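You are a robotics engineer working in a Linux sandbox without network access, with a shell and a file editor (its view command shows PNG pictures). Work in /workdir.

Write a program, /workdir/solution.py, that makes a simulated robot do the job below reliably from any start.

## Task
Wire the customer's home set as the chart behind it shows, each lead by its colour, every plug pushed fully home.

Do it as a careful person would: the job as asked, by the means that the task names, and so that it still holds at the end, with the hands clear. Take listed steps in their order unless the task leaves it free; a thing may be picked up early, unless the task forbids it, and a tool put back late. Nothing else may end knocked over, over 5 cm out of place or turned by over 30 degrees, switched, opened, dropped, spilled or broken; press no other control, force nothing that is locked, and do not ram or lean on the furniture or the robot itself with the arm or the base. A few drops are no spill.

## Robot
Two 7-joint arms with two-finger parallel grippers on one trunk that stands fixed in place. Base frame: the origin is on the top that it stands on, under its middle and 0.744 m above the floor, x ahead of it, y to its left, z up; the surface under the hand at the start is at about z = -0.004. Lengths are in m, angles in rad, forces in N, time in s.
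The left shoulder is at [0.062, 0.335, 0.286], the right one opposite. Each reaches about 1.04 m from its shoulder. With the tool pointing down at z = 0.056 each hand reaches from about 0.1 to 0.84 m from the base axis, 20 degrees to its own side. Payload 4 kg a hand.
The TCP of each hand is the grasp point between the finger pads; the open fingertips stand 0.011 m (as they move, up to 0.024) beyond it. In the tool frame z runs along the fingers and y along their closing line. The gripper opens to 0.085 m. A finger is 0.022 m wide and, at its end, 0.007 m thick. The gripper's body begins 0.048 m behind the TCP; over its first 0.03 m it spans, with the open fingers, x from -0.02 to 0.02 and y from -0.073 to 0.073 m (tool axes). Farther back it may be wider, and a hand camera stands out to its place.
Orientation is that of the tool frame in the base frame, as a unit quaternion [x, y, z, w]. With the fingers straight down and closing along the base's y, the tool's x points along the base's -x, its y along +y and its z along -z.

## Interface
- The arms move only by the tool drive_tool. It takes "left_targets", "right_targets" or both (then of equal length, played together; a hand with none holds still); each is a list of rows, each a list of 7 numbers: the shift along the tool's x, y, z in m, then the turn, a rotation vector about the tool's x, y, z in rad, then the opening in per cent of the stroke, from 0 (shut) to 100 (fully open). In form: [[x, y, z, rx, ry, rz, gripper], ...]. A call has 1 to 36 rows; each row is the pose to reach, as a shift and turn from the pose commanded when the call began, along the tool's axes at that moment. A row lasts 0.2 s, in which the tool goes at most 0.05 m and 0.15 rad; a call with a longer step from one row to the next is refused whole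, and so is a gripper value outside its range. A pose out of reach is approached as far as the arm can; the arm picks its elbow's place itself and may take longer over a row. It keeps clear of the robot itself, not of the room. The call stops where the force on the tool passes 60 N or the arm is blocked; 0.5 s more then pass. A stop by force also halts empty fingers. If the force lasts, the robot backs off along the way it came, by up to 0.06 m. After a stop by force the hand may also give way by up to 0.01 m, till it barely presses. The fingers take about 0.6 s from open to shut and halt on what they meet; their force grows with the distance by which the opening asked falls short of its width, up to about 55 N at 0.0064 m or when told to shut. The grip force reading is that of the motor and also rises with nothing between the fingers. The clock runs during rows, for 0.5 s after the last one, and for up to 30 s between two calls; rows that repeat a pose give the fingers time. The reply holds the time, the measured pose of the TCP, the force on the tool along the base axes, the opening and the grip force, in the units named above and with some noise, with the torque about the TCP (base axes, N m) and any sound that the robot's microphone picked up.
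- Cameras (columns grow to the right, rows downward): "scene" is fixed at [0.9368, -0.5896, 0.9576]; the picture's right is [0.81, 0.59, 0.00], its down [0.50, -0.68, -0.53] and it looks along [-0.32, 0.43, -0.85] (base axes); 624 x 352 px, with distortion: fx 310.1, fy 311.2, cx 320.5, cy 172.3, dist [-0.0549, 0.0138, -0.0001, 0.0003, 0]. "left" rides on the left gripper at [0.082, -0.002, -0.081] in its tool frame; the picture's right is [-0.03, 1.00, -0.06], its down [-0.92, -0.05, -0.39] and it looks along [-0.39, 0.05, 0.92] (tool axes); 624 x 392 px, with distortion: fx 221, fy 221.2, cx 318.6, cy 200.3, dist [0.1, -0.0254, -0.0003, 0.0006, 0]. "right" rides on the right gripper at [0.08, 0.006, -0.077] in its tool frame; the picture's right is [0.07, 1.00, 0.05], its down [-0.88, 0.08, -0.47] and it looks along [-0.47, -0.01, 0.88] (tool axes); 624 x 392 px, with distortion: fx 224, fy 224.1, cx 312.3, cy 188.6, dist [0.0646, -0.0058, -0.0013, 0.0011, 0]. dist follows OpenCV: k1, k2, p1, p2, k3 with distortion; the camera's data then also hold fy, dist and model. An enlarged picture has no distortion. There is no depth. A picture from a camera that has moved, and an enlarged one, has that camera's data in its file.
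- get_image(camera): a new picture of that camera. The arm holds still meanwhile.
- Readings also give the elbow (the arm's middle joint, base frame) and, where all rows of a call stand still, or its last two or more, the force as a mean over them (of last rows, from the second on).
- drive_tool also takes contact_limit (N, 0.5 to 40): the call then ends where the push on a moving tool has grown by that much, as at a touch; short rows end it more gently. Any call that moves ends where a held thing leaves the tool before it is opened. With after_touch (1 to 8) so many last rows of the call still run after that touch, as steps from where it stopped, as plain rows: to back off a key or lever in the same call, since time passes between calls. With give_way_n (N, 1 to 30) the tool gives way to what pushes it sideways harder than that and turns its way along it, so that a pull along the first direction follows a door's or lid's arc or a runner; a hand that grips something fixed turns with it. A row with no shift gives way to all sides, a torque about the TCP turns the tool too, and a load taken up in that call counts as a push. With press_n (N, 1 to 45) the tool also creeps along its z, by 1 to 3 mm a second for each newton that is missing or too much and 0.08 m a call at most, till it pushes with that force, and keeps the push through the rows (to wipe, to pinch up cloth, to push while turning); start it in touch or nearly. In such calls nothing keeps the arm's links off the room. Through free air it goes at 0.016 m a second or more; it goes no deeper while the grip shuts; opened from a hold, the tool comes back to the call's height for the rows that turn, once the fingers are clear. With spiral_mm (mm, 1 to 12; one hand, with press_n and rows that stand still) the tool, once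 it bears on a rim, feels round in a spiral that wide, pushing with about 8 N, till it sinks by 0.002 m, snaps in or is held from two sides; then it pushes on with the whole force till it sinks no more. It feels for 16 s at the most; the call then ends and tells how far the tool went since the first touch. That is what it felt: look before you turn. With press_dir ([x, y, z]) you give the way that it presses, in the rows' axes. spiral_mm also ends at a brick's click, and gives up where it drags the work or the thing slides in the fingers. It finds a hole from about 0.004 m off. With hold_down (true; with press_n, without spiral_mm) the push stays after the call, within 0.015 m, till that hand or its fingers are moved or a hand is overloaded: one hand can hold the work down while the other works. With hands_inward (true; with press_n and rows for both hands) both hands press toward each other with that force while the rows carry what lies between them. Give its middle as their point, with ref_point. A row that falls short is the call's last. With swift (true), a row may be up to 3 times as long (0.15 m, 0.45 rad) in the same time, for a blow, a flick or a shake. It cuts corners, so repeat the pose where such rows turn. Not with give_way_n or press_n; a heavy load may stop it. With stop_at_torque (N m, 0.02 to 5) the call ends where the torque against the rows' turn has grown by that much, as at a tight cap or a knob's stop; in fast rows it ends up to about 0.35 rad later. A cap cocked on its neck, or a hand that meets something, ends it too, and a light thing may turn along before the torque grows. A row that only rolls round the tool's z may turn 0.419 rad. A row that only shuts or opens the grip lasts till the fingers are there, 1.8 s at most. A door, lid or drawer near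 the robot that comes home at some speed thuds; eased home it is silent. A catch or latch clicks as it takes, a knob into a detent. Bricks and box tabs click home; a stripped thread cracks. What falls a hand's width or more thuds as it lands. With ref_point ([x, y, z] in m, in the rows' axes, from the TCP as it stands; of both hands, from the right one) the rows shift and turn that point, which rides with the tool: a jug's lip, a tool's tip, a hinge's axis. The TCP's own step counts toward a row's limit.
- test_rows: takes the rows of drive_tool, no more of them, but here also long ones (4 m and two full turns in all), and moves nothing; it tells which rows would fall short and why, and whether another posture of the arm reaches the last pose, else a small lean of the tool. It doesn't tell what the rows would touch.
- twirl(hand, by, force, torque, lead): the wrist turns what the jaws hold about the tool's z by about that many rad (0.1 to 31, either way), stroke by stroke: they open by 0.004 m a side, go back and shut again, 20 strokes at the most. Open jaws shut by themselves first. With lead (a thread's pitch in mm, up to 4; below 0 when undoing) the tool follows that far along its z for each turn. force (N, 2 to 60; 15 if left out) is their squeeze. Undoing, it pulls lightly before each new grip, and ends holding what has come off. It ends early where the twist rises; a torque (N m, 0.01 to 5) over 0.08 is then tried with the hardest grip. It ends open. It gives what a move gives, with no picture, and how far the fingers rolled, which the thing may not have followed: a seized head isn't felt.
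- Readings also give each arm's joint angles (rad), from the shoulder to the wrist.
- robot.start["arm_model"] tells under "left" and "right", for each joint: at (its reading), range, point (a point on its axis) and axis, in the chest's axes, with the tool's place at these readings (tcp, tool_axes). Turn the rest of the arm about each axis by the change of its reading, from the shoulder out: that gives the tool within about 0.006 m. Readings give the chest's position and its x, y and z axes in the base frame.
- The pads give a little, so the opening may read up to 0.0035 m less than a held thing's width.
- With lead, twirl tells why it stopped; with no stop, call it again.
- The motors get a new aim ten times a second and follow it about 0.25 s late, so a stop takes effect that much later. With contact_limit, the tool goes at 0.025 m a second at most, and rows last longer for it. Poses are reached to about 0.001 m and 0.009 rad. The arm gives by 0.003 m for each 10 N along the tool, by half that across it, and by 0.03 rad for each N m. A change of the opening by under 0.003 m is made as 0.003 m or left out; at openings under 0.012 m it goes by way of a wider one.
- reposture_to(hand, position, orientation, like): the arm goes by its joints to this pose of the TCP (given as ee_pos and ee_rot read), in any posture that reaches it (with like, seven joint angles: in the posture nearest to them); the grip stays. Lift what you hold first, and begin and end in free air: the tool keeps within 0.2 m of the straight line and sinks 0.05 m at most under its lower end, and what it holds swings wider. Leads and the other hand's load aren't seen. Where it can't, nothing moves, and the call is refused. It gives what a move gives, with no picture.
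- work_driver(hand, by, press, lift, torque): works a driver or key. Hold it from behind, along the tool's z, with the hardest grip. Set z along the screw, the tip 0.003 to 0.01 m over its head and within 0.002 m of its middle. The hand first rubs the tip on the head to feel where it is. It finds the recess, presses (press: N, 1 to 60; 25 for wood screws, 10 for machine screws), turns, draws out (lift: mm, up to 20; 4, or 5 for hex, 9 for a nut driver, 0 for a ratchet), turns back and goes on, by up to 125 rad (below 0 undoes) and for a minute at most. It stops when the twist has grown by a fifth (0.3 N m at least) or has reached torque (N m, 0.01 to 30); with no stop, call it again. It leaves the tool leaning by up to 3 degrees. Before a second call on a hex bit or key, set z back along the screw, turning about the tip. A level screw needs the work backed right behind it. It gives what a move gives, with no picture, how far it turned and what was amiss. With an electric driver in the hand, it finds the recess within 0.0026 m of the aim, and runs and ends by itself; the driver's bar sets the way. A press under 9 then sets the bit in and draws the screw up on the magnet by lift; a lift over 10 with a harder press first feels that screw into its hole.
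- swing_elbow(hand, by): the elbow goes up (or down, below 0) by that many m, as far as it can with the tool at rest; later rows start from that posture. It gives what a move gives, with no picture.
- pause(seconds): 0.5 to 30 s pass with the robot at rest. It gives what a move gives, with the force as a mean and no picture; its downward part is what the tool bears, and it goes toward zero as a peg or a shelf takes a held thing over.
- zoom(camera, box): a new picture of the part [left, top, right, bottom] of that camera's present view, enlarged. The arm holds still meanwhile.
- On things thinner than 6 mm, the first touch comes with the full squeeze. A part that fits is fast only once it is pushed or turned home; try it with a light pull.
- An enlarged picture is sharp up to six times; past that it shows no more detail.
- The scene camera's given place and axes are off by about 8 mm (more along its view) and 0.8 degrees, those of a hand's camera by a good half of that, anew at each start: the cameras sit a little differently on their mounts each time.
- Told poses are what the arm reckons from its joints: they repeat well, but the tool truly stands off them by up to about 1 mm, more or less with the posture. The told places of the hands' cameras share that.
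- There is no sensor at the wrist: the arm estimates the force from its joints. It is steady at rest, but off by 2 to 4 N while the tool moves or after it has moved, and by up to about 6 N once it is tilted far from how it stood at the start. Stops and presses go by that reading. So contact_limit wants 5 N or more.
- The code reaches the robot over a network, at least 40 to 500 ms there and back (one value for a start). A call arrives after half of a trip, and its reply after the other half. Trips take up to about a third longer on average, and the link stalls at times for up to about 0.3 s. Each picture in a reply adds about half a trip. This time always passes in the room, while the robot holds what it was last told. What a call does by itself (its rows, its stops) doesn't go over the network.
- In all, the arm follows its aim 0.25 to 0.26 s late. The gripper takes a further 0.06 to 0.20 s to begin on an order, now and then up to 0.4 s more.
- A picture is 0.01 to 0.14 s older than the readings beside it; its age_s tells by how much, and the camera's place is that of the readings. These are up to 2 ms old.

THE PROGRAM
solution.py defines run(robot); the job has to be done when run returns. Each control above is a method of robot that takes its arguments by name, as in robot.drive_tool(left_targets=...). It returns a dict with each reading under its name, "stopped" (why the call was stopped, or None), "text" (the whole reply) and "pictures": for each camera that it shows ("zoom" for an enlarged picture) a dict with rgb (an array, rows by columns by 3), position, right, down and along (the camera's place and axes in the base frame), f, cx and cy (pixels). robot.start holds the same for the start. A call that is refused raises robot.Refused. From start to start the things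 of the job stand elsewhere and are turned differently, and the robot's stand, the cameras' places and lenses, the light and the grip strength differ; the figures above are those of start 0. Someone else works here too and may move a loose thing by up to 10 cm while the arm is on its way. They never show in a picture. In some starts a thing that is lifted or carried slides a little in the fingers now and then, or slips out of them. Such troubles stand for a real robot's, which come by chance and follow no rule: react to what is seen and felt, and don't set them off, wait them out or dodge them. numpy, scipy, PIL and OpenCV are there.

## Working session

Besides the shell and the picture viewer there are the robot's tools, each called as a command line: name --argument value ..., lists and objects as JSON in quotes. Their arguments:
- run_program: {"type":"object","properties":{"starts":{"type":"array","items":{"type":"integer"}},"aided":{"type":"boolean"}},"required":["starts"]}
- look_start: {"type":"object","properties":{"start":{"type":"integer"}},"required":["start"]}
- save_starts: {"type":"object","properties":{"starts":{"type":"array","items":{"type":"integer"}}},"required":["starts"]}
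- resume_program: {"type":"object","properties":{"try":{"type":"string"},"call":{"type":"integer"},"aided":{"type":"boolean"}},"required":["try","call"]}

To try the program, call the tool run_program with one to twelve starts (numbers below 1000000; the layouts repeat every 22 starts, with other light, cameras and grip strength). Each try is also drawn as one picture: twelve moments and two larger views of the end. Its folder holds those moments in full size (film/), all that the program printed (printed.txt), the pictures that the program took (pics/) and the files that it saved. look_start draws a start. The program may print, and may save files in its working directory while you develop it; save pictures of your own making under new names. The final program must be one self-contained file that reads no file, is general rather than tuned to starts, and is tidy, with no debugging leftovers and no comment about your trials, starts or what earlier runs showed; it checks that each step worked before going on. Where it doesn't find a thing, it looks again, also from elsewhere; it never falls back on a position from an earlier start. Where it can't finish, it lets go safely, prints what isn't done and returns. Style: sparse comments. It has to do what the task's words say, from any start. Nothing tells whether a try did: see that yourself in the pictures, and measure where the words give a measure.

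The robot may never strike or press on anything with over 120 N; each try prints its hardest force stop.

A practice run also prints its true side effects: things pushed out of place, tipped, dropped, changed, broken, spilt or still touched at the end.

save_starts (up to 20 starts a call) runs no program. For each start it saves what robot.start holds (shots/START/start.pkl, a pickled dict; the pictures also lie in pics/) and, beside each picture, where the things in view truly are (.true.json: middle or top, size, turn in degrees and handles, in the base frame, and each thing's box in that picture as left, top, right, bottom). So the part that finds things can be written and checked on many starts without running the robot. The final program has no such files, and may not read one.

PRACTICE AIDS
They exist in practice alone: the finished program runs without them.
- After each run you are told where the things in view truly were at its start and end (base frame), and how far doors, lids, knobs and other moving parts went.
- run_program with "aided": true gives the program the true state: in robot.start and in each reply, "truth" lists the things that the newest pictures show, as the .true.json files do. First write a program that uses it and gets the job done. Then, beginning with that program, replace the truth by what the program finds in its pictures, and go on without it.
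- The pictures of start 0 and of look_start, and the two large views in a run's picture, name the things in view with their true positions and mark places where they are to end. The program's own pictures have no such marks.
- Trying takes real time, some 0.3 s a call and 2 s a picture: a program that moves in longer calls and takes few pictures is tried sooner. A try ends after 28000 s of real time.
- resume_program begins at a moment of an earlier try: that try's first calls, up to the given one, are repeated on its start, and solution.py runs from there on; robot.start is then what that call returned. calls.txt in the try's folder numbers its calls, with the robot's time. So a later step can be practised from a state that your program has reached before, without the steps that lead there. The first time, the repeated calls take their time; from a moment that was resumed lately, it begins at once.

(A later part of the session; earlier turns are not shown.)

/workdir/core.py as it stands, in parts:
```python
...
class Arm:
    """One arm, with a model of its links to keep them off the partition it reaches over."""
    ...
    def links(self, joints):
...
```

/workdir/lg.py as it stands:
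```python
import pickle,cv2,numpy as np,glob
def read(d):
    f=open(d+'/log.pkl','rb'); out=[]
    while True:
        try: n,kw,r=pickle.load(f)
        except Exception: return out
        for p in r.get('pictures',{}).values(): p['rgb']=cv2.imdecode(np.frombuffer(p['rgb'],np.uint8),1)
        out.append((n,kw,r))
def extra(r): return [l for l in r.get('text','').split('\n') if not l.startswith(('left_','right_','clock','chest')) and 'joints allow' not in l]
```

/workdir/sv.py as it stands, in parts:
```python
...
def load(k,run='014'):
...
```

```bash
cd /workdir && python -c "
import lg
L=lg.read('runs/033_start149')
for n,kw,r in L:
    print(n, kw if n=='reposture_to' else '')
    for k in ('left_ee_pos','left_ee_rot','left_joint angles','right_ee_pos','right_ee_rot','right_joint angles','refused','stopped'):
        if k in r: print('   ',k,r[k])
    print(lg.extra(r))
print(L[0][2]['arm_model'])
"
python - <<'E'
import glob,pickle,os,numpy as np
np.set_printoptions(precision=2,suppress=True,linewidth=220)
seen=set()
for d in sorted(glob.glob('/workdir/runs/0[12][0-9]_start*')+glob.glob('/workdir/runs/033_start*')):
    s=int(d.split('start')[1])
    if s in seen or not os.path.exists(d+'/log.pkl'): continue
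    f=open(d+'/log.pkl','rb')
    try: n,kw,r=pickle.load(f)
    except Exception: continue
    if r.get('clock',0)>0: continue
    seen.add(s)
    print(s,s%22,np.array(r['left_ee_pos']),np.array(r['left_joint angles']),np.array(r['right_ee_pos']),np.array(r['right_joint angles']))
E
```

```text
start 
    left_ee_pos [0.4525, 0.0828, 0.3473]
    left_ee_rot [0.0, 1.0, 0.0, 0.0]
    left_joint angles [0.314, 0.394, -0.387, 1.265, 0.145, 1.508, 2.457]
    right_ee_pos [0.4343, -0.3274, 0.3565]
    right_ee_rot [0.001, 1.0, 0.0, 0.001]
    right_joint angles [-0.913, 0.661, -1.705, 1.511, 0.663, 1.698, 2.412]
    stopped None
[]
drive_tool 
    left_ee_pos [0.4522, 0.0835, 0.4253]
    left_ee_rot [0.0, 1.0, -0.001, 0.001]
    left_joint angles [0.34, 0.403, -0.393, 1.002, 0.154, 1.761, 2.468]
    right_ee_pos [0.4337, -0.3271, 0.4255]
    right_ee_rot [0.001, 1.0, 0.0, 0.001]
    right_joint angles [-0.866, 0.6, -1.714, 1.295, 0.627, 1.874, 2.478]
    stopped None
[]
drive_tool 
    left_ee_pos [0.452, 0.083, 0.5001]
    left_ee_rot [0.001, 0.985, 0.002, 0.175]
    left_joint angles [0.426, 0.208, -0.398, 1.079, 0.335, 1.618, 2.395]
    right_ee_pos [0.4347, -0.3271, 0.4999]
    right_ee_rot [0.0, 0.995, -0.001, 0.103]
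    right_joint angles [-1.005, 0.49, -1.871, 1.204, 0.658, 1.868, 2.543]
    stopped None
[]
reposture_to {'hand': 'left', 'position': [0.44, 0.15, 0.49], 'like': [0.5334793807358429, 0.12053700905203957, 0.0010893501692572265, 1.1707678460485118, 0.12603394712609609, 1.6332425510640767, -0.5108144046839947], 'orientation': [0.992197667229329, 0.0, 0.12467473338522769, 0.0]}
    left_ee_pos [0.4403, 0.1497, 0.4902]
    left_ee_rot [0.992, 0.0, 0.124, -0.002]
    left_joint angles [0.496, 0.126, -0.045, 1.166, 0.134, 1.637, -0.517]
    right_ee_pos [0.4348, -0.3272, 0.4996]
    right_ee_rot [0.0, 0.995, -0.001, 0.102]
    right_joint angles [-1.005, 0.49, -1.869, 1.204, 0.658, 1.868, 2.543]
    stopped None
[]
reposture_to {'hand': 'right', 'position': [0.44, -0.37, 0.49], 'like': [-0.13274427186794674, 0.0070744775492452535, 0.0016130381662503269, 1.2942871318688194, -0.03316546190476511, 1.5923806567397696, 0.12950937114470004], 'orientation': [0.992197667229329, 0.0, 0.12467473338522769, 0.0]}
    refused it found no way there; nothing moved
['']
{'left': {'at': [0.31468, 0.39375, -0.38659, 1.26554, 0.14556, 1.50866, 2.45795], 'range': [[-3.05433, 3.05433], [-2.19911, 2.19911], [-3.05433, 3.05433], [0.03491, 2.53073], [-3.05433, 3.05433], [-2.04204, 2.04204], [-3.05433, 3.05433]], 'point': [[0.06, 0.33, -0.1283], [0.0617, 0.3351, 0.0], [0.1404, 0.3162, 0.1943], [0.2132, 0.2863, 0.3895], [0.3706, 0.15, 0.3777], [0.4525, 0.0832, 0.3712], [0.4525, 0.083, 0.2037]], 'axis': [[0.0, 0.0, -1.0], [0.3095, 0.9509, 0.0], [0.3648, -0.1187, 0.9235], [0.6177, 0.773, -0.1446], [0.7741, -0.6301, -0.0614], [0.6313, 0.7755, 0.0001], [0.0006, -0.0003, -1.0]], 'slides': [False, False, False, False, False, False, False], 'tcp': [0.4526, 0.0829, 0.0617], 'tool_axes': [[-1.0, -0.0005, -0.0006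], [-0.0005, 1.0, -0.0003], [0.0006, -0.0003, -1.0]]}, 'right': {'at': [-0.91316, 0.66131, -1.70536, 1.51198, 0.66235, 1.69873, 2.41257], 'range': [[-3.05433, 3.05433], [-2.19911, 2.19911], [-3.05433, 3.05433], [0.03491, 2.53073], [-3.05433, 3.05433], [-2.04204, 2.04204], [-3.05433, 3.05433]], 'point': [[0.06, -0.33, -0.1283], [0.0557, -0.3333, 0.0], [0.1297, -0.4394, 0.1661], [0.205, -0.5383, 0.336], [0.3555, -0.3973, 0.3667], [0.4338, -0.3273, 0.3803], [0.434, -0.3273, 0.2128]], 'axis': [[0.0, 0.0, 1.0], [0.7914, 0.6113, 0.0], [-0.3754, 0.486, -0.7892], [-0.5842, 0.5369, 0.6086], [-0.7404, -0.6598, -0.1287], [-0.6652, 0.7467, -0.0016], [-0.0019, 0.0005, 1.0]], 'slides': [False, False, False, False, False, False, False], 'tcp': [0.4343, -0.3273, 0.0708], 'tool_axes': [[-1.0, 0.0013, -0.0019], [0.0013, 1.0, -0.0005], [0.0019, -0.0005, -1.0]]}}
13 13 [ 0.46 -0.06  0.37] [ 0.72  0.63 -0.15  0.76  0.09  1.75  2.32] [ 0.43 -0.46  0.37] [ 0.5   0.27  1.11  1.47 -0.24  1.55 -2.53]
20 20 [0.44 0.13 0.34] [ 0.18  0.33 -0.44  1.39  0.14  1.46  2.52] [ 0.37 -0.27  0.35] [ 2.16 -0.68  1.16  1.74  0.61  1.69  2.13]
11 11 [0.46 0.06 0.41] [ 0.47  0.42 -0.23  1.    0.09  1.73  2.48] [ 0.45 -0.43  0.38] [ 0.53  0.33  1.14  1.38 -0.3   1.61 -2.56]
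12 12 [ 0.46 -0.02  0.42] [ 0.68  0.59 -0.12  0.7   0.07  1.85  2.39] [ 0.4  -0.48  0.37] [ 0.34  0.18  0.93  1.51 -0.14  1.52 -2.56]
14 14 [0.43 0.17 0.4 ] [-0.04  0.27 -0.64  1.3   0.16  1.62  2.57] [ 0.47 -0.28  0.34] [-0.7   0.55 -1.36  1.47  0.53  1.55  2.5 ]
15 15 [0.54 0.04 0.34] [ 0.42  0.66 -0.3   0.85  0.18  1.65  2.5 ] [ 0.49 -0.47  0.36] [ 0.34  0.44  1.04  1.33 -0.38  1.58 -2.48]
16 16 [0.44 0.13 0.41] [ 0.13  0.31 -0.51  1.21  0.15  1.66  2.53] [ 0.43 -0.34  0.39] [ 2.06 -0.56  1.4   1.5   0.55  1.72  2.55]
17 17 [0.54 0.09 0.34] [ 0.27  0.59 -0.41  0.99  0.22  1.6   2.53] [ 0.32 -0.2   0.41] [ 1.78 -0.23  1.06  1.62  0.2   1.63  2.42]
18 18 [0.45 0.11 0.38] [ 0.18  0.35 -0.5   1.26  0.17  1.58  2.49] [ 0.41 -0.21  0.39] [-0.25  0.19 -0.72  1.43  0.13  1.56  2.67]
19 19 [0.45 0.09 0.37] [ 0.34  0.38 -0.34  1.21  0.13  1.57  2.48] [ 0.49 -0.39  0.32] [ 0.67  0.49  1.3   1.49 -0.47  1.51 -2.52]
21 21 [ 0.46 -0.04  0.37] [ 0.68  0.59 -0.14  0.87  0.08  1.69  2.35] [ 0.49 -0.46  0.34] [ 0.4   0.45  1.11  1.4  -0.41  1.54 -2.46]
0 0 [0.54 0.07 0.35] [ 0.36  0.61 -0.32  0.9   0.18  1.65  2.53] [ 0.38 -0.26  0.35] [ 2.21 -0.65  1.22  1.7   0.61  1.68  2.14]
3 3 [0.45 0.08 0.32] [ 0.31  0.4  -0.38  1.35  0.15  1.42  2.46] [ 0.41 -0.36  0.34] [ 1.93 -0.57  1.39  1.69  0.56  1.57  2.56]
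5 5 [0.44 0.14 0.35] [ 0.03  0.32 -0.62  1.4   0.18  1.48  2.51] [ 0.41 -0.2   0.36] [-0.51  0.36 -1.22  1.5   0.34  1.51  2.44]
8 8 [0.54 0.06 0.32] [ 0.34  0.62 -0.37  0.98  0.21  1.57  2.5 ] [ 0.41 -0.36  0.41] [ 1.96 -0.51  1.38  1.48  0.51  1.75  2.63]
22 0 [0.37 0.08 0.34] [ 0.41  0.23 -0.35  1.51  0.08  1.41  2.38] [ 0.36 -0.28  0.4 ] [ 1.99 -0.51  1.15  1.6   0.47  1.75  2.34]
23 1 [0.44 0.12 0.34] [ 0.13  0.36 -0.55  1.37  0.19  1.46  2.47] [ 0.33 -0.19  0.42] [ 0.49 -0.03  0.    1.53  0.    1.64  2.65]
24 2 [0.42 0.18 0.32] [-0.07  0.26 -0.6   1.56  0.14  1.37  2.6 ] [ 0.48 -0.25  0.34] [-0.51  0.52 -1.18  1.4   0.48  1.53  2.51]
25 3 [0.54 0.06 0.35] [ 0.34  0.64 -0.42  0.87  0.24  1.67  2.48] [ 0.45 -0.31  0.34] [-0.85  0.59 -1.54  1.52  0.59  1.6   2.47]
26 4 [0.45 0.11 0.31] [ 0.24  0.37 -0.41  1.42  0.15  1.38  2.48] [ 0.5  -0.21  0.31] [-0.29  0.5  -0.9   1.39  0.38  1.44  2.55]
28 6 [0.37 0.08 0.36] [ 0.48  0.22 -0.27  1.43  0.06  1.5   2.4 ] [ 0.31 -0.21  0.41] [ 1.71 -0.22  1.    1.62  0.19  1.65  2.44]
29 7 [0.44 0.14 0.33] [-0.03  0.34 -0.7   1.45  0.22  1.42  2.47] [ 0.46 -0.28  0.37] [-0.7   0.56 -1.43  1.39  0.55  1.65  2.49]
31 9 [0.54 0.09 0.32] [ 0.18  0.61 -0.58  1.06  0.32  1.55  2.46] [ 0.45 -0.31  0.33] [ 2.22 -0.72  1.39  1.61  0.71  1.66  2.33]
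32 10 [0.42 0.18 0.33] [-0.32  0.32 -0.96  1.53  0.27  1.43  2.48] [ 0.42 -0.19  0.37] [-0.49  0.4  -1.28  1.45  0.38  1.58  2.38]
37 15 [ 0.46 -0.05  0.41] [ 0.72  0.64 -0.1   0.61  0.06  1.89  2.36] [ 0.4  -0.45  0.33] [ 0.52  0.17  1.03  1.66 -0.15  1.39 -2.61]
42 20 [0.36 0.1  0.42] [ 0.57  0.17 -0.1   1.32  0.02  1.65  2.47] [ 0.38 -0.25  0.38] [-0.92  0.3  -1.49  1.56  0.3   1.56  2.57]
43 21 [ 0.54 -0.05  0.29] [ 0.6   0.8  -0.2   0.72  0.15  1.63  2.4 ] [ 0.41 -0.47  0.32] [ 0.4   0.21  0.96  1.66 -0.17  1.36 -2.56]
44 0 [0.37 0.09 0.38] [ 0.45  0.19 -0.27  1.4   0.05  1.55  2.42] [ 0.41 -0.35  0.34] [ 1.97 -0.57  1.4   1.66  0.56  1.59  2.55]
46 2 [0.43 0.16 0.34] [-0.02  0.29 -0.6   1.48  0.16  1.42  2.55] [ 0.41 -0.22  0.36] [-0.59  0.31 -1.21  1.54  0.29  1.49  2.51]
48 4 [0.37 0.08 0.38] [ 0.67  0.2  -0.02  1.38  0.01  1.56  2.46] [ 0.41 -0.21  0.34] [-0.27  0.2  -0.73  1.58  0.14  1.41  2.66]
50 6 [0.45 0.1  0.31] [ 0.15  0.4  -0.57  1.42  0.22  1.39  2.42] [ 0.41 -0.21  0.4 ] [-0.24  0.2  -0.72  1.41  0.13  1.58  2.67]
51 7 [0.45 0.1  0.34] [ 0.22  0.38 -0.48  1.33  0.17  1.46  2.45] [ 0.48 -0.26  0.34] [-0.47  0.41 -0.97  1.4   0.34  1.5   2.66]
53 9 [0.45 0.07 0.4 ] [ 0.43  0.41 -0.26  1.04  0.1   1.7   2.48] [ 0.38 -0.26  0.37] [ 2.17 -0.59  1.22  1.64  0.56  1.7   2.21]
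54 10 [0.44 0.14 0.36] [ 0.04  0.31 -0.59  1.38  0.17  1.5   2.52] [ 0.42 -0.19  0.34] [-0.46  0.37 -1.18  1.52  0.35  1.48  2.41]
55 11 [0.46 0.05 0.37] [ 0.5   0.44 -0.21  1.1   0.09  1.61  2.46] [ 0.36 -0.29  0.39] [ 1.96 -0.53  1.14  1.66  0.48  1.7   2.34]
56 12 [ 0.46 -0.02  0.37] [ 0.53  0.59 -0.45  0.9   0.24  1.7   2.27] [ 0.47 -0.46  0.37] [ 0.36  0.37  1.02  1.36 -0.32  1.58 -2.52]
59 15 [ 0.46 -0.02  0.39] [ 0.73  0.55  0.03  0.85 -0.02  1.74  2.43] [ 0.41 -0.5   0.37] [ 0.02  0.19  0.6   1.47 -0.11  1.52 -2.56]
64 20 [0.37 0.07 0.39] [ 0.77  0.21  0.1   1.34 -0.02  1.59  2.47] [ 0.38 -0.26  0.39] [ 2.2  -0.57  1.24  1.57  0.54  1.74  2.23]
65 21 [ 0.46 -0.01  0.38] [ 0.69  0.54 -0.04  0.9   0.02  1.71  2.43] [ 0.44 -0.5   0.34] [ 0.16  0.29  0.81  1.51 -0.21  1.44 -2.49]
66 0 [0.37 0.08 0.38] [ 0.47  0.2  -0.27  1.39  0.05  1.56  2.41] [ 0.43 -0.33  0.33] [-0.93  0.62 -1.6   1.59  0.62  1.57  2.46]
67 1 [0.43 0.15 0.4 ] [ 0.1   0.27 -0.49  1.28  0.13  1.61  2.58] [ 0.49 -0.23  0.35] [-0.46  0.56 -1.22  1.33  0.52  1.59  2.45]
68 2 [0.36 0.11 0.4 ] [ 0.27  0.15 -0.42  1.42  0.07  1.58  2.45] [ 0.41 -0.2   0.36] [-0.22  0.22 -0.73  1.51  0.15  1.47  2.63]
69 3 [0.54 0.03 0.28] [ 0.4   0.68 -0.35  0.99  0.22  1.5   2.45] [ 0.41 -0.41  0.39] [ 0.94  0.27  1.52  1.53 -0.27  1.6  -2.56]
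71 5 [0.37 0.08 0.41] [ 0.59  0.2  -0.12  1.32  0.02  1.63  2.44] [ 0.45 -0.3   0.35] [-0.79  0.58 -1.51  1.46  0.59  1.63  2.47]
74 8 [0.46 0.06 0.39] [ 0.5   0.43 -0.19  1.05  0.08  1.67  2.48] [ 0.49 -0.44  0.33] [ 0.46  0.45  1.11  1.43 -0.4   1.51 -2.51]
76 10 [0.42 0.18 0.38] [-0.03  0.24 -0.56  1.4   0.12  1.53  2.62] [ 0.41 -0.21  0.36] [-0.24  0.21 -0.73  1.51  0.14  1.48  2.65]
79 13 [ 0.54 -0.02  0.33] [ 0.55  0.76 -0.23  0.66  0.16  1.74  2.45] [ 0.4  -0.43  0.38] [ 0.81  0.2   1.37  1.56 -0.2   1.54 -2.59]
80 14 [0.43 0.15 0.34] [ 0.07  0.3  -0.53  1.44  0.15  1.44  2.54] [ 0.47 -0.27  0.33] [-0.64  0.53 -1.29  1.46  0.51  1.52  2.5 ]
86 20 [0.44 0.12 0.33] [ 0.1   0.38 -0.61  1.4   0.21  1.43  2.44] [ 0.44 -0.32  0.33] [-0.89  0.6  -1.56  1.58  0.6   1.55  2.47]
2 2 [0.34 0.16 0.4 ] [ 0.31  0.04 -0.25  1.53  0.01  1.57  2.59] [ 0.4  -0.23  0.39] [-0.71  0.39 -1.48  1.45  0.39  1.64  2.41]
7 7 [0.45 0.1  0.33] [ 0.27  0.37 -0.4   1.34  0.14  1.46  2.48] [ 0.4  -0.23  0.38] [-0.37  0.15 -0.77  1.51  0.1   1.52  2.75]
101 13 [ 0.54 -0.    0.33] [ 0.54  0.72 -0.17  0.74  0.12  1.69  2.49] [ 0.41 -0.42  0.42] [ 0.62  0.14  1.05  1.42 -0.13  1.65 -2.73]
103 15 [ 0.54 -0.05  0.28] [ 0.57  0.82 -0.32  0.72  0.23  1.63  2.37] [ 0.42 -0.44  0.4 ] [ 0.56  0.23  1.11  1.41 -0.2   1.62 -2.6 ]
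104 16 [0.45 0.1  0.36] [ 0.21  0.36 -0.48  1.28  0.17  1.54  2.47] [ 0.45 -0.31  0.38] [-0.81  0.5  -1.44  1.38  0.49  1.67  2.58]
105 17 [0.54 0.08 0.35] [ 0.3   0.6  -0.41  0.95  0.22  1.63  2.52] [ 0.46 -0.28  0.33] [-0.71  0.55 -1.36  1.5   0.53  1.52  2.5 ]
109 21 [0.46 0.03 0.38] [ 0.59  0.47 -0.1   1.01  0.05  1.66  2.46] [ 0.45 -0.43  0.34] [ 0.61  0.4   1.29  1.53 -0.39  1.5  -2.46]
89 1 [0.44 0.13 0.39] [ 0.11  0.32 -0.54  1.25  0.16  1.61  2.51] [ 0.47 -0.27  0.35] [-0.65  0.55 -1.36  1.4   0.54  1.61  2.49]
90 2 [0.43 0.15 0.33] [ 0.07  0.29 -0.51  1.46  0.14  1.42  2.55] [ 0.43 -0.17  0.34] [-0.34  0.39 -1.09  1.49  0.35  1.47  2.39]
95 7 [0.43 0.17 0.38] [-0.1   0.26 -0.68  1.38  0.16  1.55  2.58] [ 0.42 -0.19  0.39] [-0.18  0.22 -0.69  1.41  0.14  1.56  2.64]
96 8 [0.45 0.07 0.38] [ 0.42  0.4  -0.27  1.15  0.1   1.61  2.48] [ 0.41 -0.36  0.38] [ 1.9  -0.5   1.39  1.56  0.5   1.67  2.65]
98 10 [0.36 0.1  0.42] [ 0.59  0.16 -0.08  1.31  0.01  1.67  2.48] [ 0.41 -0.22  0.4 ] [-0.29  0.17 -0.74  1.43  0.12  1.58  2.71]
122 12 [ 0.54 -0.05  0.29] [ 0.6   0.81 -0.21  0.7   0.15  1.64  2.4 ] [ 0.37 -0.51  0.35] [-0.04  0.11  0.55  1.63 -0.06  1.42 -2.55]
123 13 [ 0.54 -0.01  0.34] [ 0.52  0.74 -0.28  0.69  0.19  1.72  2.45] [ 0.43 -0.45  0.34] [ 0.54  0.32  1.18  1.56 -0.29  1.46 -2.49]
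125 15 [0.46 0.01 0.38] [ 0.59  0.49 -0.16  0.97  0.07  1.68  2.42] [ 0.48 -0.49  0.34] [ 0.21  0.41  0.88  1.37 -0.31  1.51 -2.49]
128 18 [0.45 0.1  0.34] [ 0.25  0.37 -0.43  1.34  0.15  1.47  2.48] [ 0.4  -0.23  0.36] [-0.7   0.29 -1.28  1.55  0.28  1.51  2.55]
129 19 [0.54 0.05 0.32] [ 0.36  0.64 -0.36  0.96  0.21  1.57  2.48] [ 0.45 -0.43  0.35] [ 0.54  0.34  1.15  1.48 -0.3   1.52 -2.54]
131 21 [ 0.46 -0.03  0.4 ] [ 0.82  0.57  0.22  0.78 -0.12  1.8   2.48] [ 0.45 -0.43  0.35] [ 0.56  0.35  1.17  1.5  -0.32  1.5  -2.52]
132 0 [0.45 0.1  0.31] [ 0.16  0.39 -0.55  1.42  0.21  1.39  2.43] [ 0.37 -0.27  0.34] [ 2.16 -0.68  1.17  1.76  0.62  1.67  2.12]
133 1 [0.44 0.13 0.32] [ 0.01  0.38 -0.7   1.45  0.24  1.4   2.43] [ 0.42 -0.19  0.37] [-0.47  0.4  -1.27  1.42  0.38  1.59  2.37]
134 2 [0.42 0.19 0.33] [-0.43  0.38 -1.15  1.56  0.35  1.43  2.4 ] [ 0.41 -0.2   0.36] [-0.53  0.37 -1.25  1.49  0.35  1.54  2.42]
135 3 [0.54 0.05 0.34] [ 0.39  0.63 -0.3   0.89  0.17  1.64  2.52] [ 0.36 -0.29  0.41] [ 1.95 -0.52  1.11  1.59  0.47  1.77  2.36]
136 4 [0.35 0.14 0.39] [ 0.2   0.1  -0.43  1.51  0.04  1.54  2.52] [ 0.41 -0.2   0.34] [-0.46  0.29 -1.06  1.56  0.26  1.44  2.53]
137 5 [0.43 0.16 0.35] [-0.12  0.32 -0.77  1.44  0.22  1.47  2.49] [ 0.39 -0.24  0.39] [-0.8   0.38 -1.52  1.49  0.38  1.62  2.44]
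138 6 [0.36 0.12 0.36] [ 0.22  0.14 -0.46  1.54  0.07  1.48  2.46] [ 0.46 -0.28  0.36] [-0.72  0.57 -1.44  1.42  0.56  1.63  2.48]
139 7 [0.37 0.08 0.38] [ 0.59  0.2  -0.12  1.4   0.02  1.54  2.44] [ 0.41 -0.2   0.38] [-0.23  0.21 -0.72  1.45  0.14  1.53  2.65]
140 8 [0.54 0.08 0.35] [ 0.32  0.6  -0.36  0.93  0.2   1.64  2.53] [ 0.43 -0.33  0.38] [ 2.13 -0.65  1.33  1.5   0.65  1.77  2.43]
141 9 [0.46 0.06 0.39] [ 0.43  0.42 -0.3   1.06  0.12  1.68  2.46] [ 0.33 -0.19  0.41] [ 0.53 -0.02  0.04  1.56  0.    1.61  2.65]
142 10 [0.36 0.09 0.36] [ 0.38  0.2  -0.34  1.5   0.07  1.46  2.41] [ 0.42 -0.18  0.36] [-0.16  0.25 -0.72  1.48  0.17  1.47  2.59]
143 11 [0.46 0.06 0.38] [ 0.44  0.41 -0.26  1.12  0.1   1.62  2.47] [ 0.44 -0.41  0.33] [ 0.75  0.38  1.37  1.6  -0.37  1.47 -2.5 ]
144 12 [ 0.46 -0.03  0.39] [ 0.67  0.58 -0.15  0.79  0.08  1.77  2.36] [ 0.44 -0.44  0.4 ] [ 0.5   0.29  1.12  1.35 -0.27  1.66 -2.56]
145 13 [ 0.54 -0.03  0.32] [ 0.64  0.76  0.01  0.69 -0.01  1.7   2.51] [ 0.35 -0.47  0.41] [-0.27  0.01  0.21  1.5  -0.    1.63 -2.66]
146 14 [0.45 0.12 0.34] [ 0.22  0.34 -0.42  1.37  0.14  1.45  2.51] [ 0.42 -0.19  0.37] [-0.19  0.23 -0.72  1.44  0.15  1.52  2.62]
147 15 [0.46 0.03 0.37] [ 0.56  0.47 -0.17  1.04  0.08  1.63  2.44] [ 0.44 -0.45  0.37] [ 0.54  0.31  1.17  1.45 -0.29  1.57 -2.52]
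148 16 [0.44 0.15 0.33] [ 0.07  0.3  -0.53  1.45  0.15  1.43  2.54] [ 0.48 -0.25  0.33] [-0.42  0.43 -0.93  1.41  0.34  1.47  2.64]
149 17 [0.45 0.08 0.35] [ 0.31  0.39 -0.39  1.26  0.14  1.51  2.46] [ 0.43 -0.33  0.36] [-0.91  0.66 -1.71  1.51  0.66  1.7   2.41]
150 18 [0.45 0.11 0.37] [ 0.21  0.36 -0.47  1.25  0.16  1.57  2.48] [ 0.39 -0.24  0.4 ] [-0.8   0.39 -1.54  1.46  0.39  1.66  2.43]
151 19 [0.54 0.04 0.35] [ 0.42  0.65 -0.28  0.83  0.17  1.68  2.52] [ 0.45 -0.31  0.34] [-0.84  0.59 -1.53  1.52  0.59  1.59  2.48]
```

View /workdir/runs/033_start149/film.png

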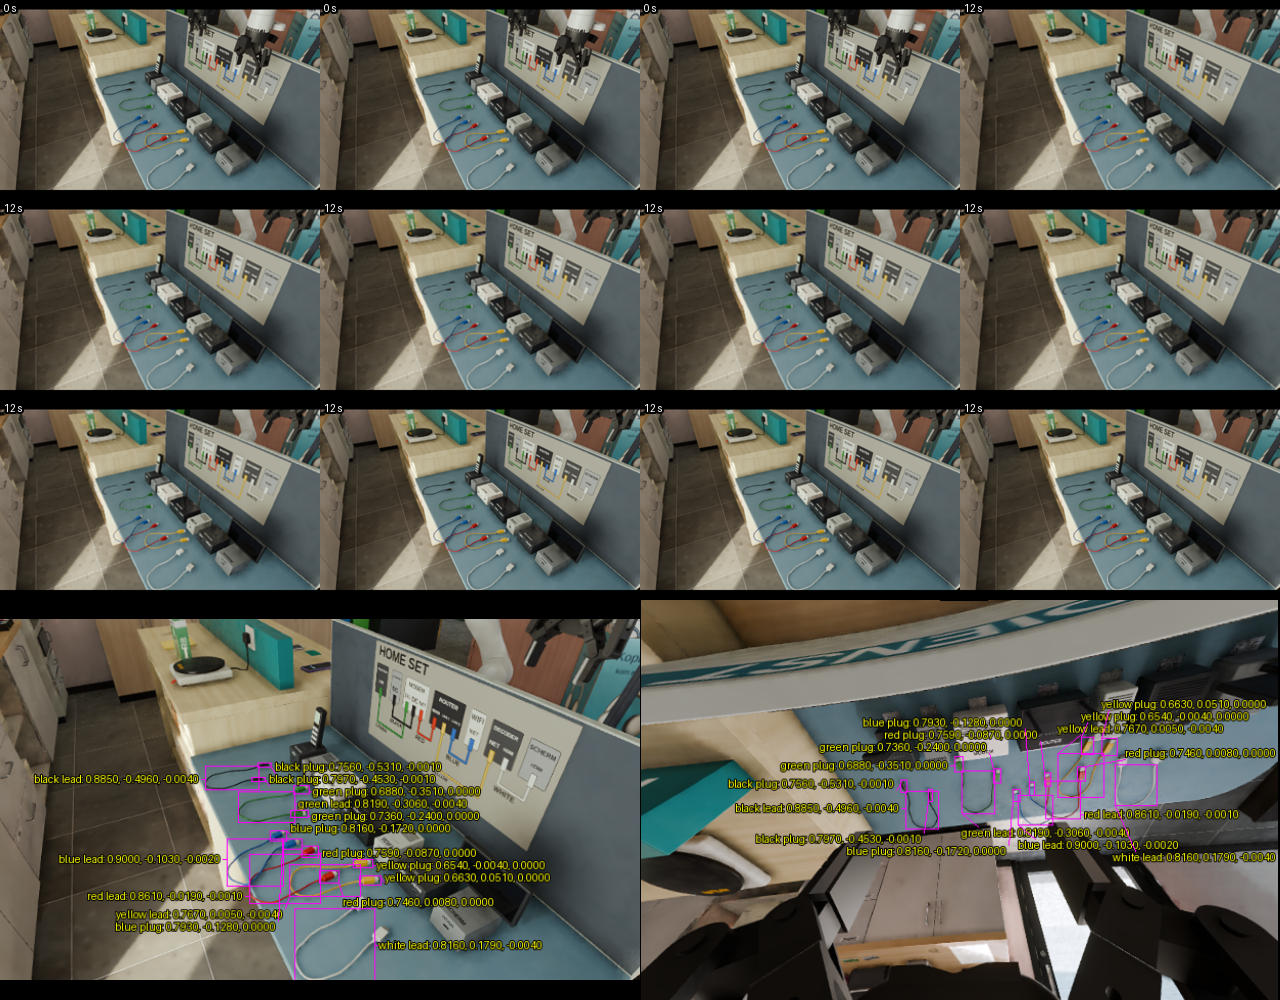

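```bash
cd /workdir && cat > t80.py <<'E'
import glob,pickle,os,numpy as np
from core import *
np.set_printoptions(precision=2,suppress=True,linewidth=220)
seen=set(); data=[]
for d in sorted(glob.glob('/workdir/runs/02[0-9]_start*')+glob.glob('/workdir/runs/019_start*')+glob.glob('/workdir/runs/033_start*')):
    s=int(d.split('start')[1])
    if s in seen or not os.path.exists(d+'/log.pkl'): continue
    f=open(d+'/log.pkl','rb')
    try: L=[pickle.load(f) for _ in range(5)]
    except Exception: continue
    if L[0][2].get('clock',0)>0 or L[4][0]!='reposture_to': continue
    seen.add(s)
    for r in L: r[2].pop('pictures',None)
    data.append((s,L))
    a=Arm(None,'right',L[3][2])
    j0=a.joints
    j1=np.array(L[4][2].get('right_joint angles',L[4][1]['like']))*a.signs
    P=a.links(np.linspace(j0,j1,30))[0][:,7]
    line=np.linspace(P[0],P[-1],30)
    print(s,j0,j1,'dev %.3f minz %.3f'%(np.linalg.norm(P-line,axis=1).max(),P[:,2].min()),'dt',round(L[4][2].get('clock',0)-L[3][2]['clock'],1))
pickle.dump(data,open('v/first5.pkl','wb'))
E
python t80.py | sort -k1.1 -t' ' | awk '{print}' | sort -t'v' -k2
```

```text
101 [ 0.72 -0.05 -0.97  1.28  0.01  1.68  2.89] [ 0.29 -0.01 -0.43  1.31  0.03  1.59 -0.13] dev 0.002 minz 0.490 dt 9.5
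37 [ 0.58 -0.02 -0.98  1.27  0.07  1.7   2.75] [ 0.67 -0.02 -0.8   1.32  0.02  1.59 -0.12] dev 0.003 minz 0.490 dt 9.0
103 [ 0.67  0.04 -1.09  1.24  0.12  1.69  2.75] [ 0.41 -0.01 -0.55  1.31  0.04  1.59 -0.13] dev 0.003 minz 0.490 dt 9.1
43 [ 0.45  0.02 -0.94  1.25  0.12  1.7   2.67] [ 0.53 -0.01 -0.67  1.31  0.03  1.59 -0.13] dev 0.004 minz 0.490 dt 9.0
59 [-0.01  0.08 -0.62  1.19  0.17  1.72  2.56] [ 0.14  0.   -0.28  1.3   0.04  1.6  -0.13] dev 0.006 minz 0.489 dt 8.6
144 [ 0.58  0.13 -1.13  1.18  0.23  1.72  2.65] [ 0.3  -0.01 -0.43  1.31  0.03  1.59 -0.13] dev 0.007 minz 0.488 dt 8.8
65 [ 0.14  0.15 -0.82  1.14  0.24  1.73  2.54] [ 0.17  0.   -0.3   1.3   0.03  1.59 -0.13] dev 0.007 minz 0.490 dt 8.4
7 [-0.4   0.    0.74  1.26 -0.07  1.68 -2.82] [-0.55  0.02  0.42  1.28  0.02  1.59 -0.12] dev 0.007 minz 0.490 dt 8.5
56 [ 0.36  0.23 -1.03  1.09  0.33  1.75  2.59] [ 0.18  0.   -0.31  1.3   0.03  1.6  -0.13] dev 0.008 minz 0.487 dt 8.8
125 [ 0.15  0.28 -0.89  1.01  0.36  1.78  2.54] [ 0.02  0.   -0.16  1.3   0.03  1.59 -0.13] dev 0.008 minz 0.489 dt 8.4
122 [-0.06 -0.01 -0.56  1.27  0.12  1.71  2.55] [ 0.15  0.   -0.3   1.3   0.04  1.59 -0.13] dev 0.008 minz 0.490 dt 8.5
145 [-0.29 -0.09 -0.25  1.34  0.08  1.71  2.62] [-0.02  0.01 -0.12  1.3   0.04  1.59 -0.13] dev 0.008 minz 0.490 dt 8.9
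79 [ 0.99 -0.12 -1.18  1.3  -0.07  1.68  2.93] [ 0.29 -0.01 -0.43  1.31  0.04  1.59 -0.13] dev 0.008 minz 0.490 dt 9.6
148 [-0.41  0.27  0.95  1.05 -0.33  1.74 -2.72] [-0.36  0.01  0.24  1.29  0.02  1.59 -0.12] dev 0.009 minz 0.487 dt 8.6
147 [ 0.63  0.13 -1.19  1.19  0.23  1.72  2.64] [ 0.23 -0.01 -0.36  1.31  0.03  1.59 -0.13] dev 0.009 minz 0.487 dt 8.7
123 [ 0.62  0.12 -1.2   1.2   0.23  1.72  2.62] [ 0.18 -0.   -0.33  1.31  0.04  1.59 -0.13] dev 0.009 minz 0.487 dt 8.8
50 [-0.26  0.06  0.72  1.21 -0.13  1.69 -2.71] [-0.44  0.02  0.31  1.29  0.03  1.59 -0.13] dev 0.009 minz 0.489 dt 8.3
128 [-0.97  0.05  1.38  1.25 -0.14  1.69 -2.77] [-0.5   0.02  0.38  1.28  0.02  1.59 -0.12] dev 0.009 minz 0.489 dt 8.5
48 [-0.28  0.05  0.73  1.22 -0.12  1.69 -2.73] [-0.46  0.02  0.33  1.29  0.02  1.59 -0.13] dev 0.009 minz 0.489 dt 8.5
98 [-0.31  0.04  0.73  1.23 -0.11  1.69 -2.75] [-0.48  0.02  0.35  1.29  0.02  1.59 -0.13] dev 0.009 minz 0.490 dt 8.3
51 [-0.49  0.26  1.    1.07 -0.32  1.73 -2.75] [-0.38  0.02  0.24  1.29  0.03  1.59 -0.13] dev 0.010 minz 0.486 dt 8.3
131 [ 0.63  0.17 -1.2   1.17  0.26  1.73  2.65] [ 0.22 -0.   -0.36  1.31  0.04  1.59 -0.13] dev 0.010 minz 0.486 dt 8.8
26 [-0.23  0.34  0.91  0.96 -0.4   1.77 -2.63] [-0.26  0.01  0.12  1.29  0.03  1.59 -0.12] dev 0.010 minz 0.487 dt 8.1
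95 [-0.17  0.09  0.69  1.18 -0.16  1.7  -2.67] [-0.38  0.01  0.25  1.29  0.03  1.59 -0.13] dev 0.010 minz 0.489 dt 8.0
68 [-0.22  0.08  0.73  1.2  -0.16  1.7  -2.68] [-0.41  0.02  0.29  1.29  0.02  1.59 -0.13] dev 0.010 minz 0.489 dt 8.3
139 [-0.23  0.08  0.72  1.19 -0.15  1.7  -2.69] [-0.42  0.01  0.29  1.29  0.03  1.59 -0.13] dev 0.010 minz 0.490 dt 8.1
76 [-0.25  0.07  0.72  1.21 -0.14  1.69 -2.7 ] [-0.43  0.02  0.31  1.28  0.02  1.59 -0.13] dev 0.010 minz 0.490 dt 8.3
21 [ 0.38  0.29 -1.13  1.05  0.41  1.78  2.55] [ 0.17 -0.   -0.31  1.3   0.04  1.59 -0.13] dev 0.011 minz 0.485 dt 8.5
74 [ 0.46  0.28 -1.14  1.06  0.39  1.77  2.61] [ 0.18 -0.   -0.32  1.31  0.04  1.59 -0.13] dev 0.011 minz 0.485 dt 8.7
129 [ 0.61  0.15 -1.17  1.18  0.25  1.72  2.66] [ 0.1   0.   -0.23  1.3   0.03  1.59 -0.13] dev 0.011 minz 0.486 dt 9.0
15 [ 0.31  0.29 -1.06  1.03  0.4   1.78  2.56] [ 0.08  0.   -0.22  1.3   0.04  1.59 -0.13] dev 0.011 minz 0.487 dt 8.4
146 [-0.18  0.11  0.73  1.17 -0.18  1.71 -2.65] [-0.39  0.02  0.26  1.29  0.03  1.59 -0.13] dev 0.011 minz 0.489 dt 8.1
46 [-0.73  0.11  1.26  1.22 -0.2   1.7  -2.67] [-0.51  0.02  0.38  1.29  0.03  1.59 -0.13] dev 0.012 minz 0.487 dt 8.0
136 [-0.52  0.11  1.07  1.2  -0.21  1.7  -2.64] [-0.5   0.02  0.37  1.29  0.02  1.59 -0.12] dev 0.012 minz 0.488 dt 8.1
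142 [-0.14  0.12  0.72  1.16 -0.2   1.71 -2.62] [-0.37  0.02  0.24  1.29  0.03  1.59 -0.12] dev 0.012 minz 0.490 dt 8.1
143 [ 0.96  0.14 -1.48  1.22  0.25  1.72  2.69] [ 0.38 -0.01 -0.5   1.31  0.02  1.58 -0.13] dev 0.013 minz 0.484 dt 8.9
109 [ 0.69  0.21 -1.35  1.17  0.33  1.75  2.6 ] [ 0.19 -0.   -0.33  1.31  0.04  1.59 -0.14] dev 0.015 minz 0.481 dt 8.7
24 [-0.51  0.35  1.22  1.04 -0.46  1.78 -2.62] [-0.38  0.01  0.25  1.29  0.03  1.59 -0.13] dev 0.017 minz 0.479 dt 8.2
54 [-0.51  0.19  1.22  1.17 -0.32  1.73 -2.53] [-0.44  0.01  0.32  1.29  0.02  1.59 -0.12] dev 0.017 minz 0.483 dt 8.0
67 [-0.43  0.39  1.25  1.   -0.53  1.8  -2.56] [-0.36  0.01  0.23  1.29  0.03  1.59 -0.13] dev 0.018 minz 0.479 dt 8.0
90 [-0.32  0.23  1.11  1.12 -0.35  1.75 -2.47] [-0.33  0.02  0.2   1.29  0.03  1.59 -0.13] dev 0.018 minz 0.483 dt 7.6
134 [-0.59  0.2   1.31  1.18 -0.33  1.74 -2.53] [-0.43  0.01  0.3   1.29  0.02  1.59 -0.12] dev 0.019 minz 0.481 dt 7.9
23 [ 0.53 -0.12  0.07  1.36 -0.11  1.72 -2.57] [ 0.07  0.   -0.21  1.3   0.04  1.59 -0.13] dev 0.019 minz 0.490 dt 7.8
133 [-0.53  0.24  1.32  1.16 -0.38  1.75 -2.47] [-0.44  0.02  0.31  1.28  0.03  1.59 -0.13] dev 0.020 minz 0.479 dt 7.6
141 [ 0.57 -0.12  0.04  1.37 -0.12  1.72 -2.56] [ 0.1  -0.   -0.23  1.31  0.03  1.59 -0.13] dev 0.020 minz 0.489 dt 8.0
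32 [-0.57  0.22  1.34  1.18 -0.36  1.74 -2.49] [-0.35  0.01  0.22  1.29  0.03  1.59 -0.13] dev 0.022 minz 0.478 dt 7.8
80 [-0.68  0.35  1.36  1.09 -0.47  1.77 -2.64] [-0.3   0.01  0.17  1.29  0.03  1.59 -0.13] dev 0.025 minz 0.472 dt 8.2
105 [-0.78  0.35  1.46  1.12 -0.48  1.77 -2.64] [-0.38  0.01  0.25  1.29  0.03  1.59 -0.12] dev 0.027 minz 0.470 dt 8.3
89 [-0.68  0.38  1.42  1.09 -0.52  1.79 -2.61] [-0.35  0.01  0.21  1.29  0.03  1.59 -0.13] dev 0.027 minz 0.471 dt 8.1
42 [-1.31  0.21  1.9   1.3  -0.31  1.72 -2.63] [-0.53  0.02  0.4   1.28  0.03  1.59 -0.12] dev 0.028 minz 0.470 dt 8.0
69 [ 1.35  0.2  -2.01  1.31  0.31  1.74  2.58] [ 0.36 -0.01 -0.5   1.31  0.03  1.59 -0.13] dev 0.029 minz 0.470 dt 8.5
2 [-0.91  0.24  1.65  1.24 -0.38  1.75 -2.52] [-0.36  0.01  0.23  1.29  0.03  1.59 -0.13] dev 0.030 minz 0.470 dt 7.8
28 [ 1.65 -0.29 -0.69  1.43 -0.36  1.8  -2.28] [ 0.19  0.   -0.33  1.3   0.03  1.59 -0.13] dev 0.030 minz 0.490 dt 7.5
104 [-0.95  0.34  1.57  1.18 -0.46  1.75 -2.69] [-0.37  0.02  0.24  1.29  0.03  1.59 -0.12] dev 0.031 minz 0.467 dt 8.6
29 [-0.77  0.39  1.52  1.11 -0.53  1.8  -2.61] [-0.37  0.01  0.24  1.29  0.03  1.59 -0.13] dev 0.031 minz 0.468 dt 7.9
138 [-0.79  0.39  1.54  1.12 -0.54  1.79 -2.6 ] [-0.38  0.02  0.25  1.29  0.03  1.59 -0.13] dev 0.032 minz 0.466 dt 8.0
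137 [-1.06  0.24  1.78  1.27 -0.38  1.74 -2.54] [-0.34  0.01  0.21  1.29  0.03  1.59 -0.13] dev 0.034 minz 0.466 dt 7.7
150 [-1.04  0.26  1.79  1.27 -0.4   1.75 -2.51] [-0.31  0.01  0.18  1.29  0.03  1.59 -0.13] dev 0.036 minz 0.464 dt 7.6
71 [-0.88  0.41  1.64  1.15 -0.56  1.8  -2.6 ] [-0.37  0.01  0.24  1.29  0.03  1.59 -0.13] dev 0.037 minz 0.461 dt 7.8
25 [-0.95  0.41  1.7   1.18 -0.56  1.81 -2.61] [-0.42  0.01  0.28  1.29  0.03  1.58 -0.13] dev 0.039 minz 0.460 dt 7.9
151 [-0.95  0.4   1.68  1.18 -0.55  1.8  -2.62] [-0.38  0.01  0.25  1.29  0.03  1.59 -0.13] dev 0.039 minz 0.460 dt 8.0
86 [-1.    0.41  1.73  1.19 -0.56  1.81 -2.62] [-0.32  0.01  0.19  1.29  0.03  1.59 -0.13] dev 0.044 minz 0.456 dt 7.9
66 [-1.05  0.43  1.79  1.2  -0.58  1.82 -2.62] [-0.34  0.01  0.21  1.29  0.03  1.59 -0.13] dev 0.047 minz 0.453 dt 8.0
22 [ 1.84 -0.45 -0.88  1.4  -0.54  1.87 -2.36] [ 0.16  0.   -0.29  1.31  0.03  1.59 -0.13] dev 0.050 minz 0.488 dt 7.4
135 [ 1.8  -0.46 -0.83  1.42 -0.54  1.87 -2.36] [ 0.17 -0.   -0.31  1.31  0.03  1.59 -0.13] dev 0.050 minz 0.489 dt 7.2
55 [ 1.81 -0.46 -0.85  1.41 -0.54  1.87 -2.36] [ 0.12  0.   -0.26  1.3   0.04  1.59 -0.14] dev 0.052 minz 0.489 dt 7.3
132 [ 1.93 -0.45 -0.93  1.38 -0.56  1.88 -2.32] [ 0.11  0.   -0.25  1.3   0.03  1.59 -0.13] dev 0.054 minz 0.489 dt 7.0
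96 [ 1.71 -0.43 -1.09  1.32 -0.51  1.8  -2.7 ] [ 0.1  -0.   -0.23  1.31  0.03  1.58 -0.13] dev 0.055 minz 0.489 dt 8.4
44 [ 1.8  -0.44 -1.12  1.3  -0.55  1.82 -2.66] [ 0.22 -0.   -0.36  1.3   0.03  1.59 -0.13] dev 0.055 minz 0.490 dt 8.1
64 [ 2.06 -0.46 -1.01  1.35 -0.59  1.88 -2.29] [ 0.12  0.   -0.26  1.3   0.04  1.59 -0.14] dev 0.056 minz 0.490 dt 7.1
53 [ 2.04 -0.46 -0.98  1.36 -0.6   1.89 -2.28] [ 0.09  0.   -0.22  1.3   0.03  1.59 -0.13] dev 0.058 minz 0.490 dt 7.0
149 [-1.    0.49  1.87  1.2  -0.66  1.87 -2.54] [-0.13  0.01 -0.    1.29  0.03  1.59 -0.13] dev 0.062 minz 0.441 dt -12.0
140 [ 2.02 -0.52 -1.13  1.26 -0.66  1.89 -2.52] [ 0.14  0.   -0.28  1.3   0.03  1.59 -0.13] dev 0.077 minz 0.490 dt 8.0
31 [ 2.14 -0.53 -1.18  1.23 -0.7   1.9  -2.47] [ 0.13  0.   -0.26  1.3   0.04  1.59 -0.13] dev 0.083 minz 0.489 dt 7.6
```

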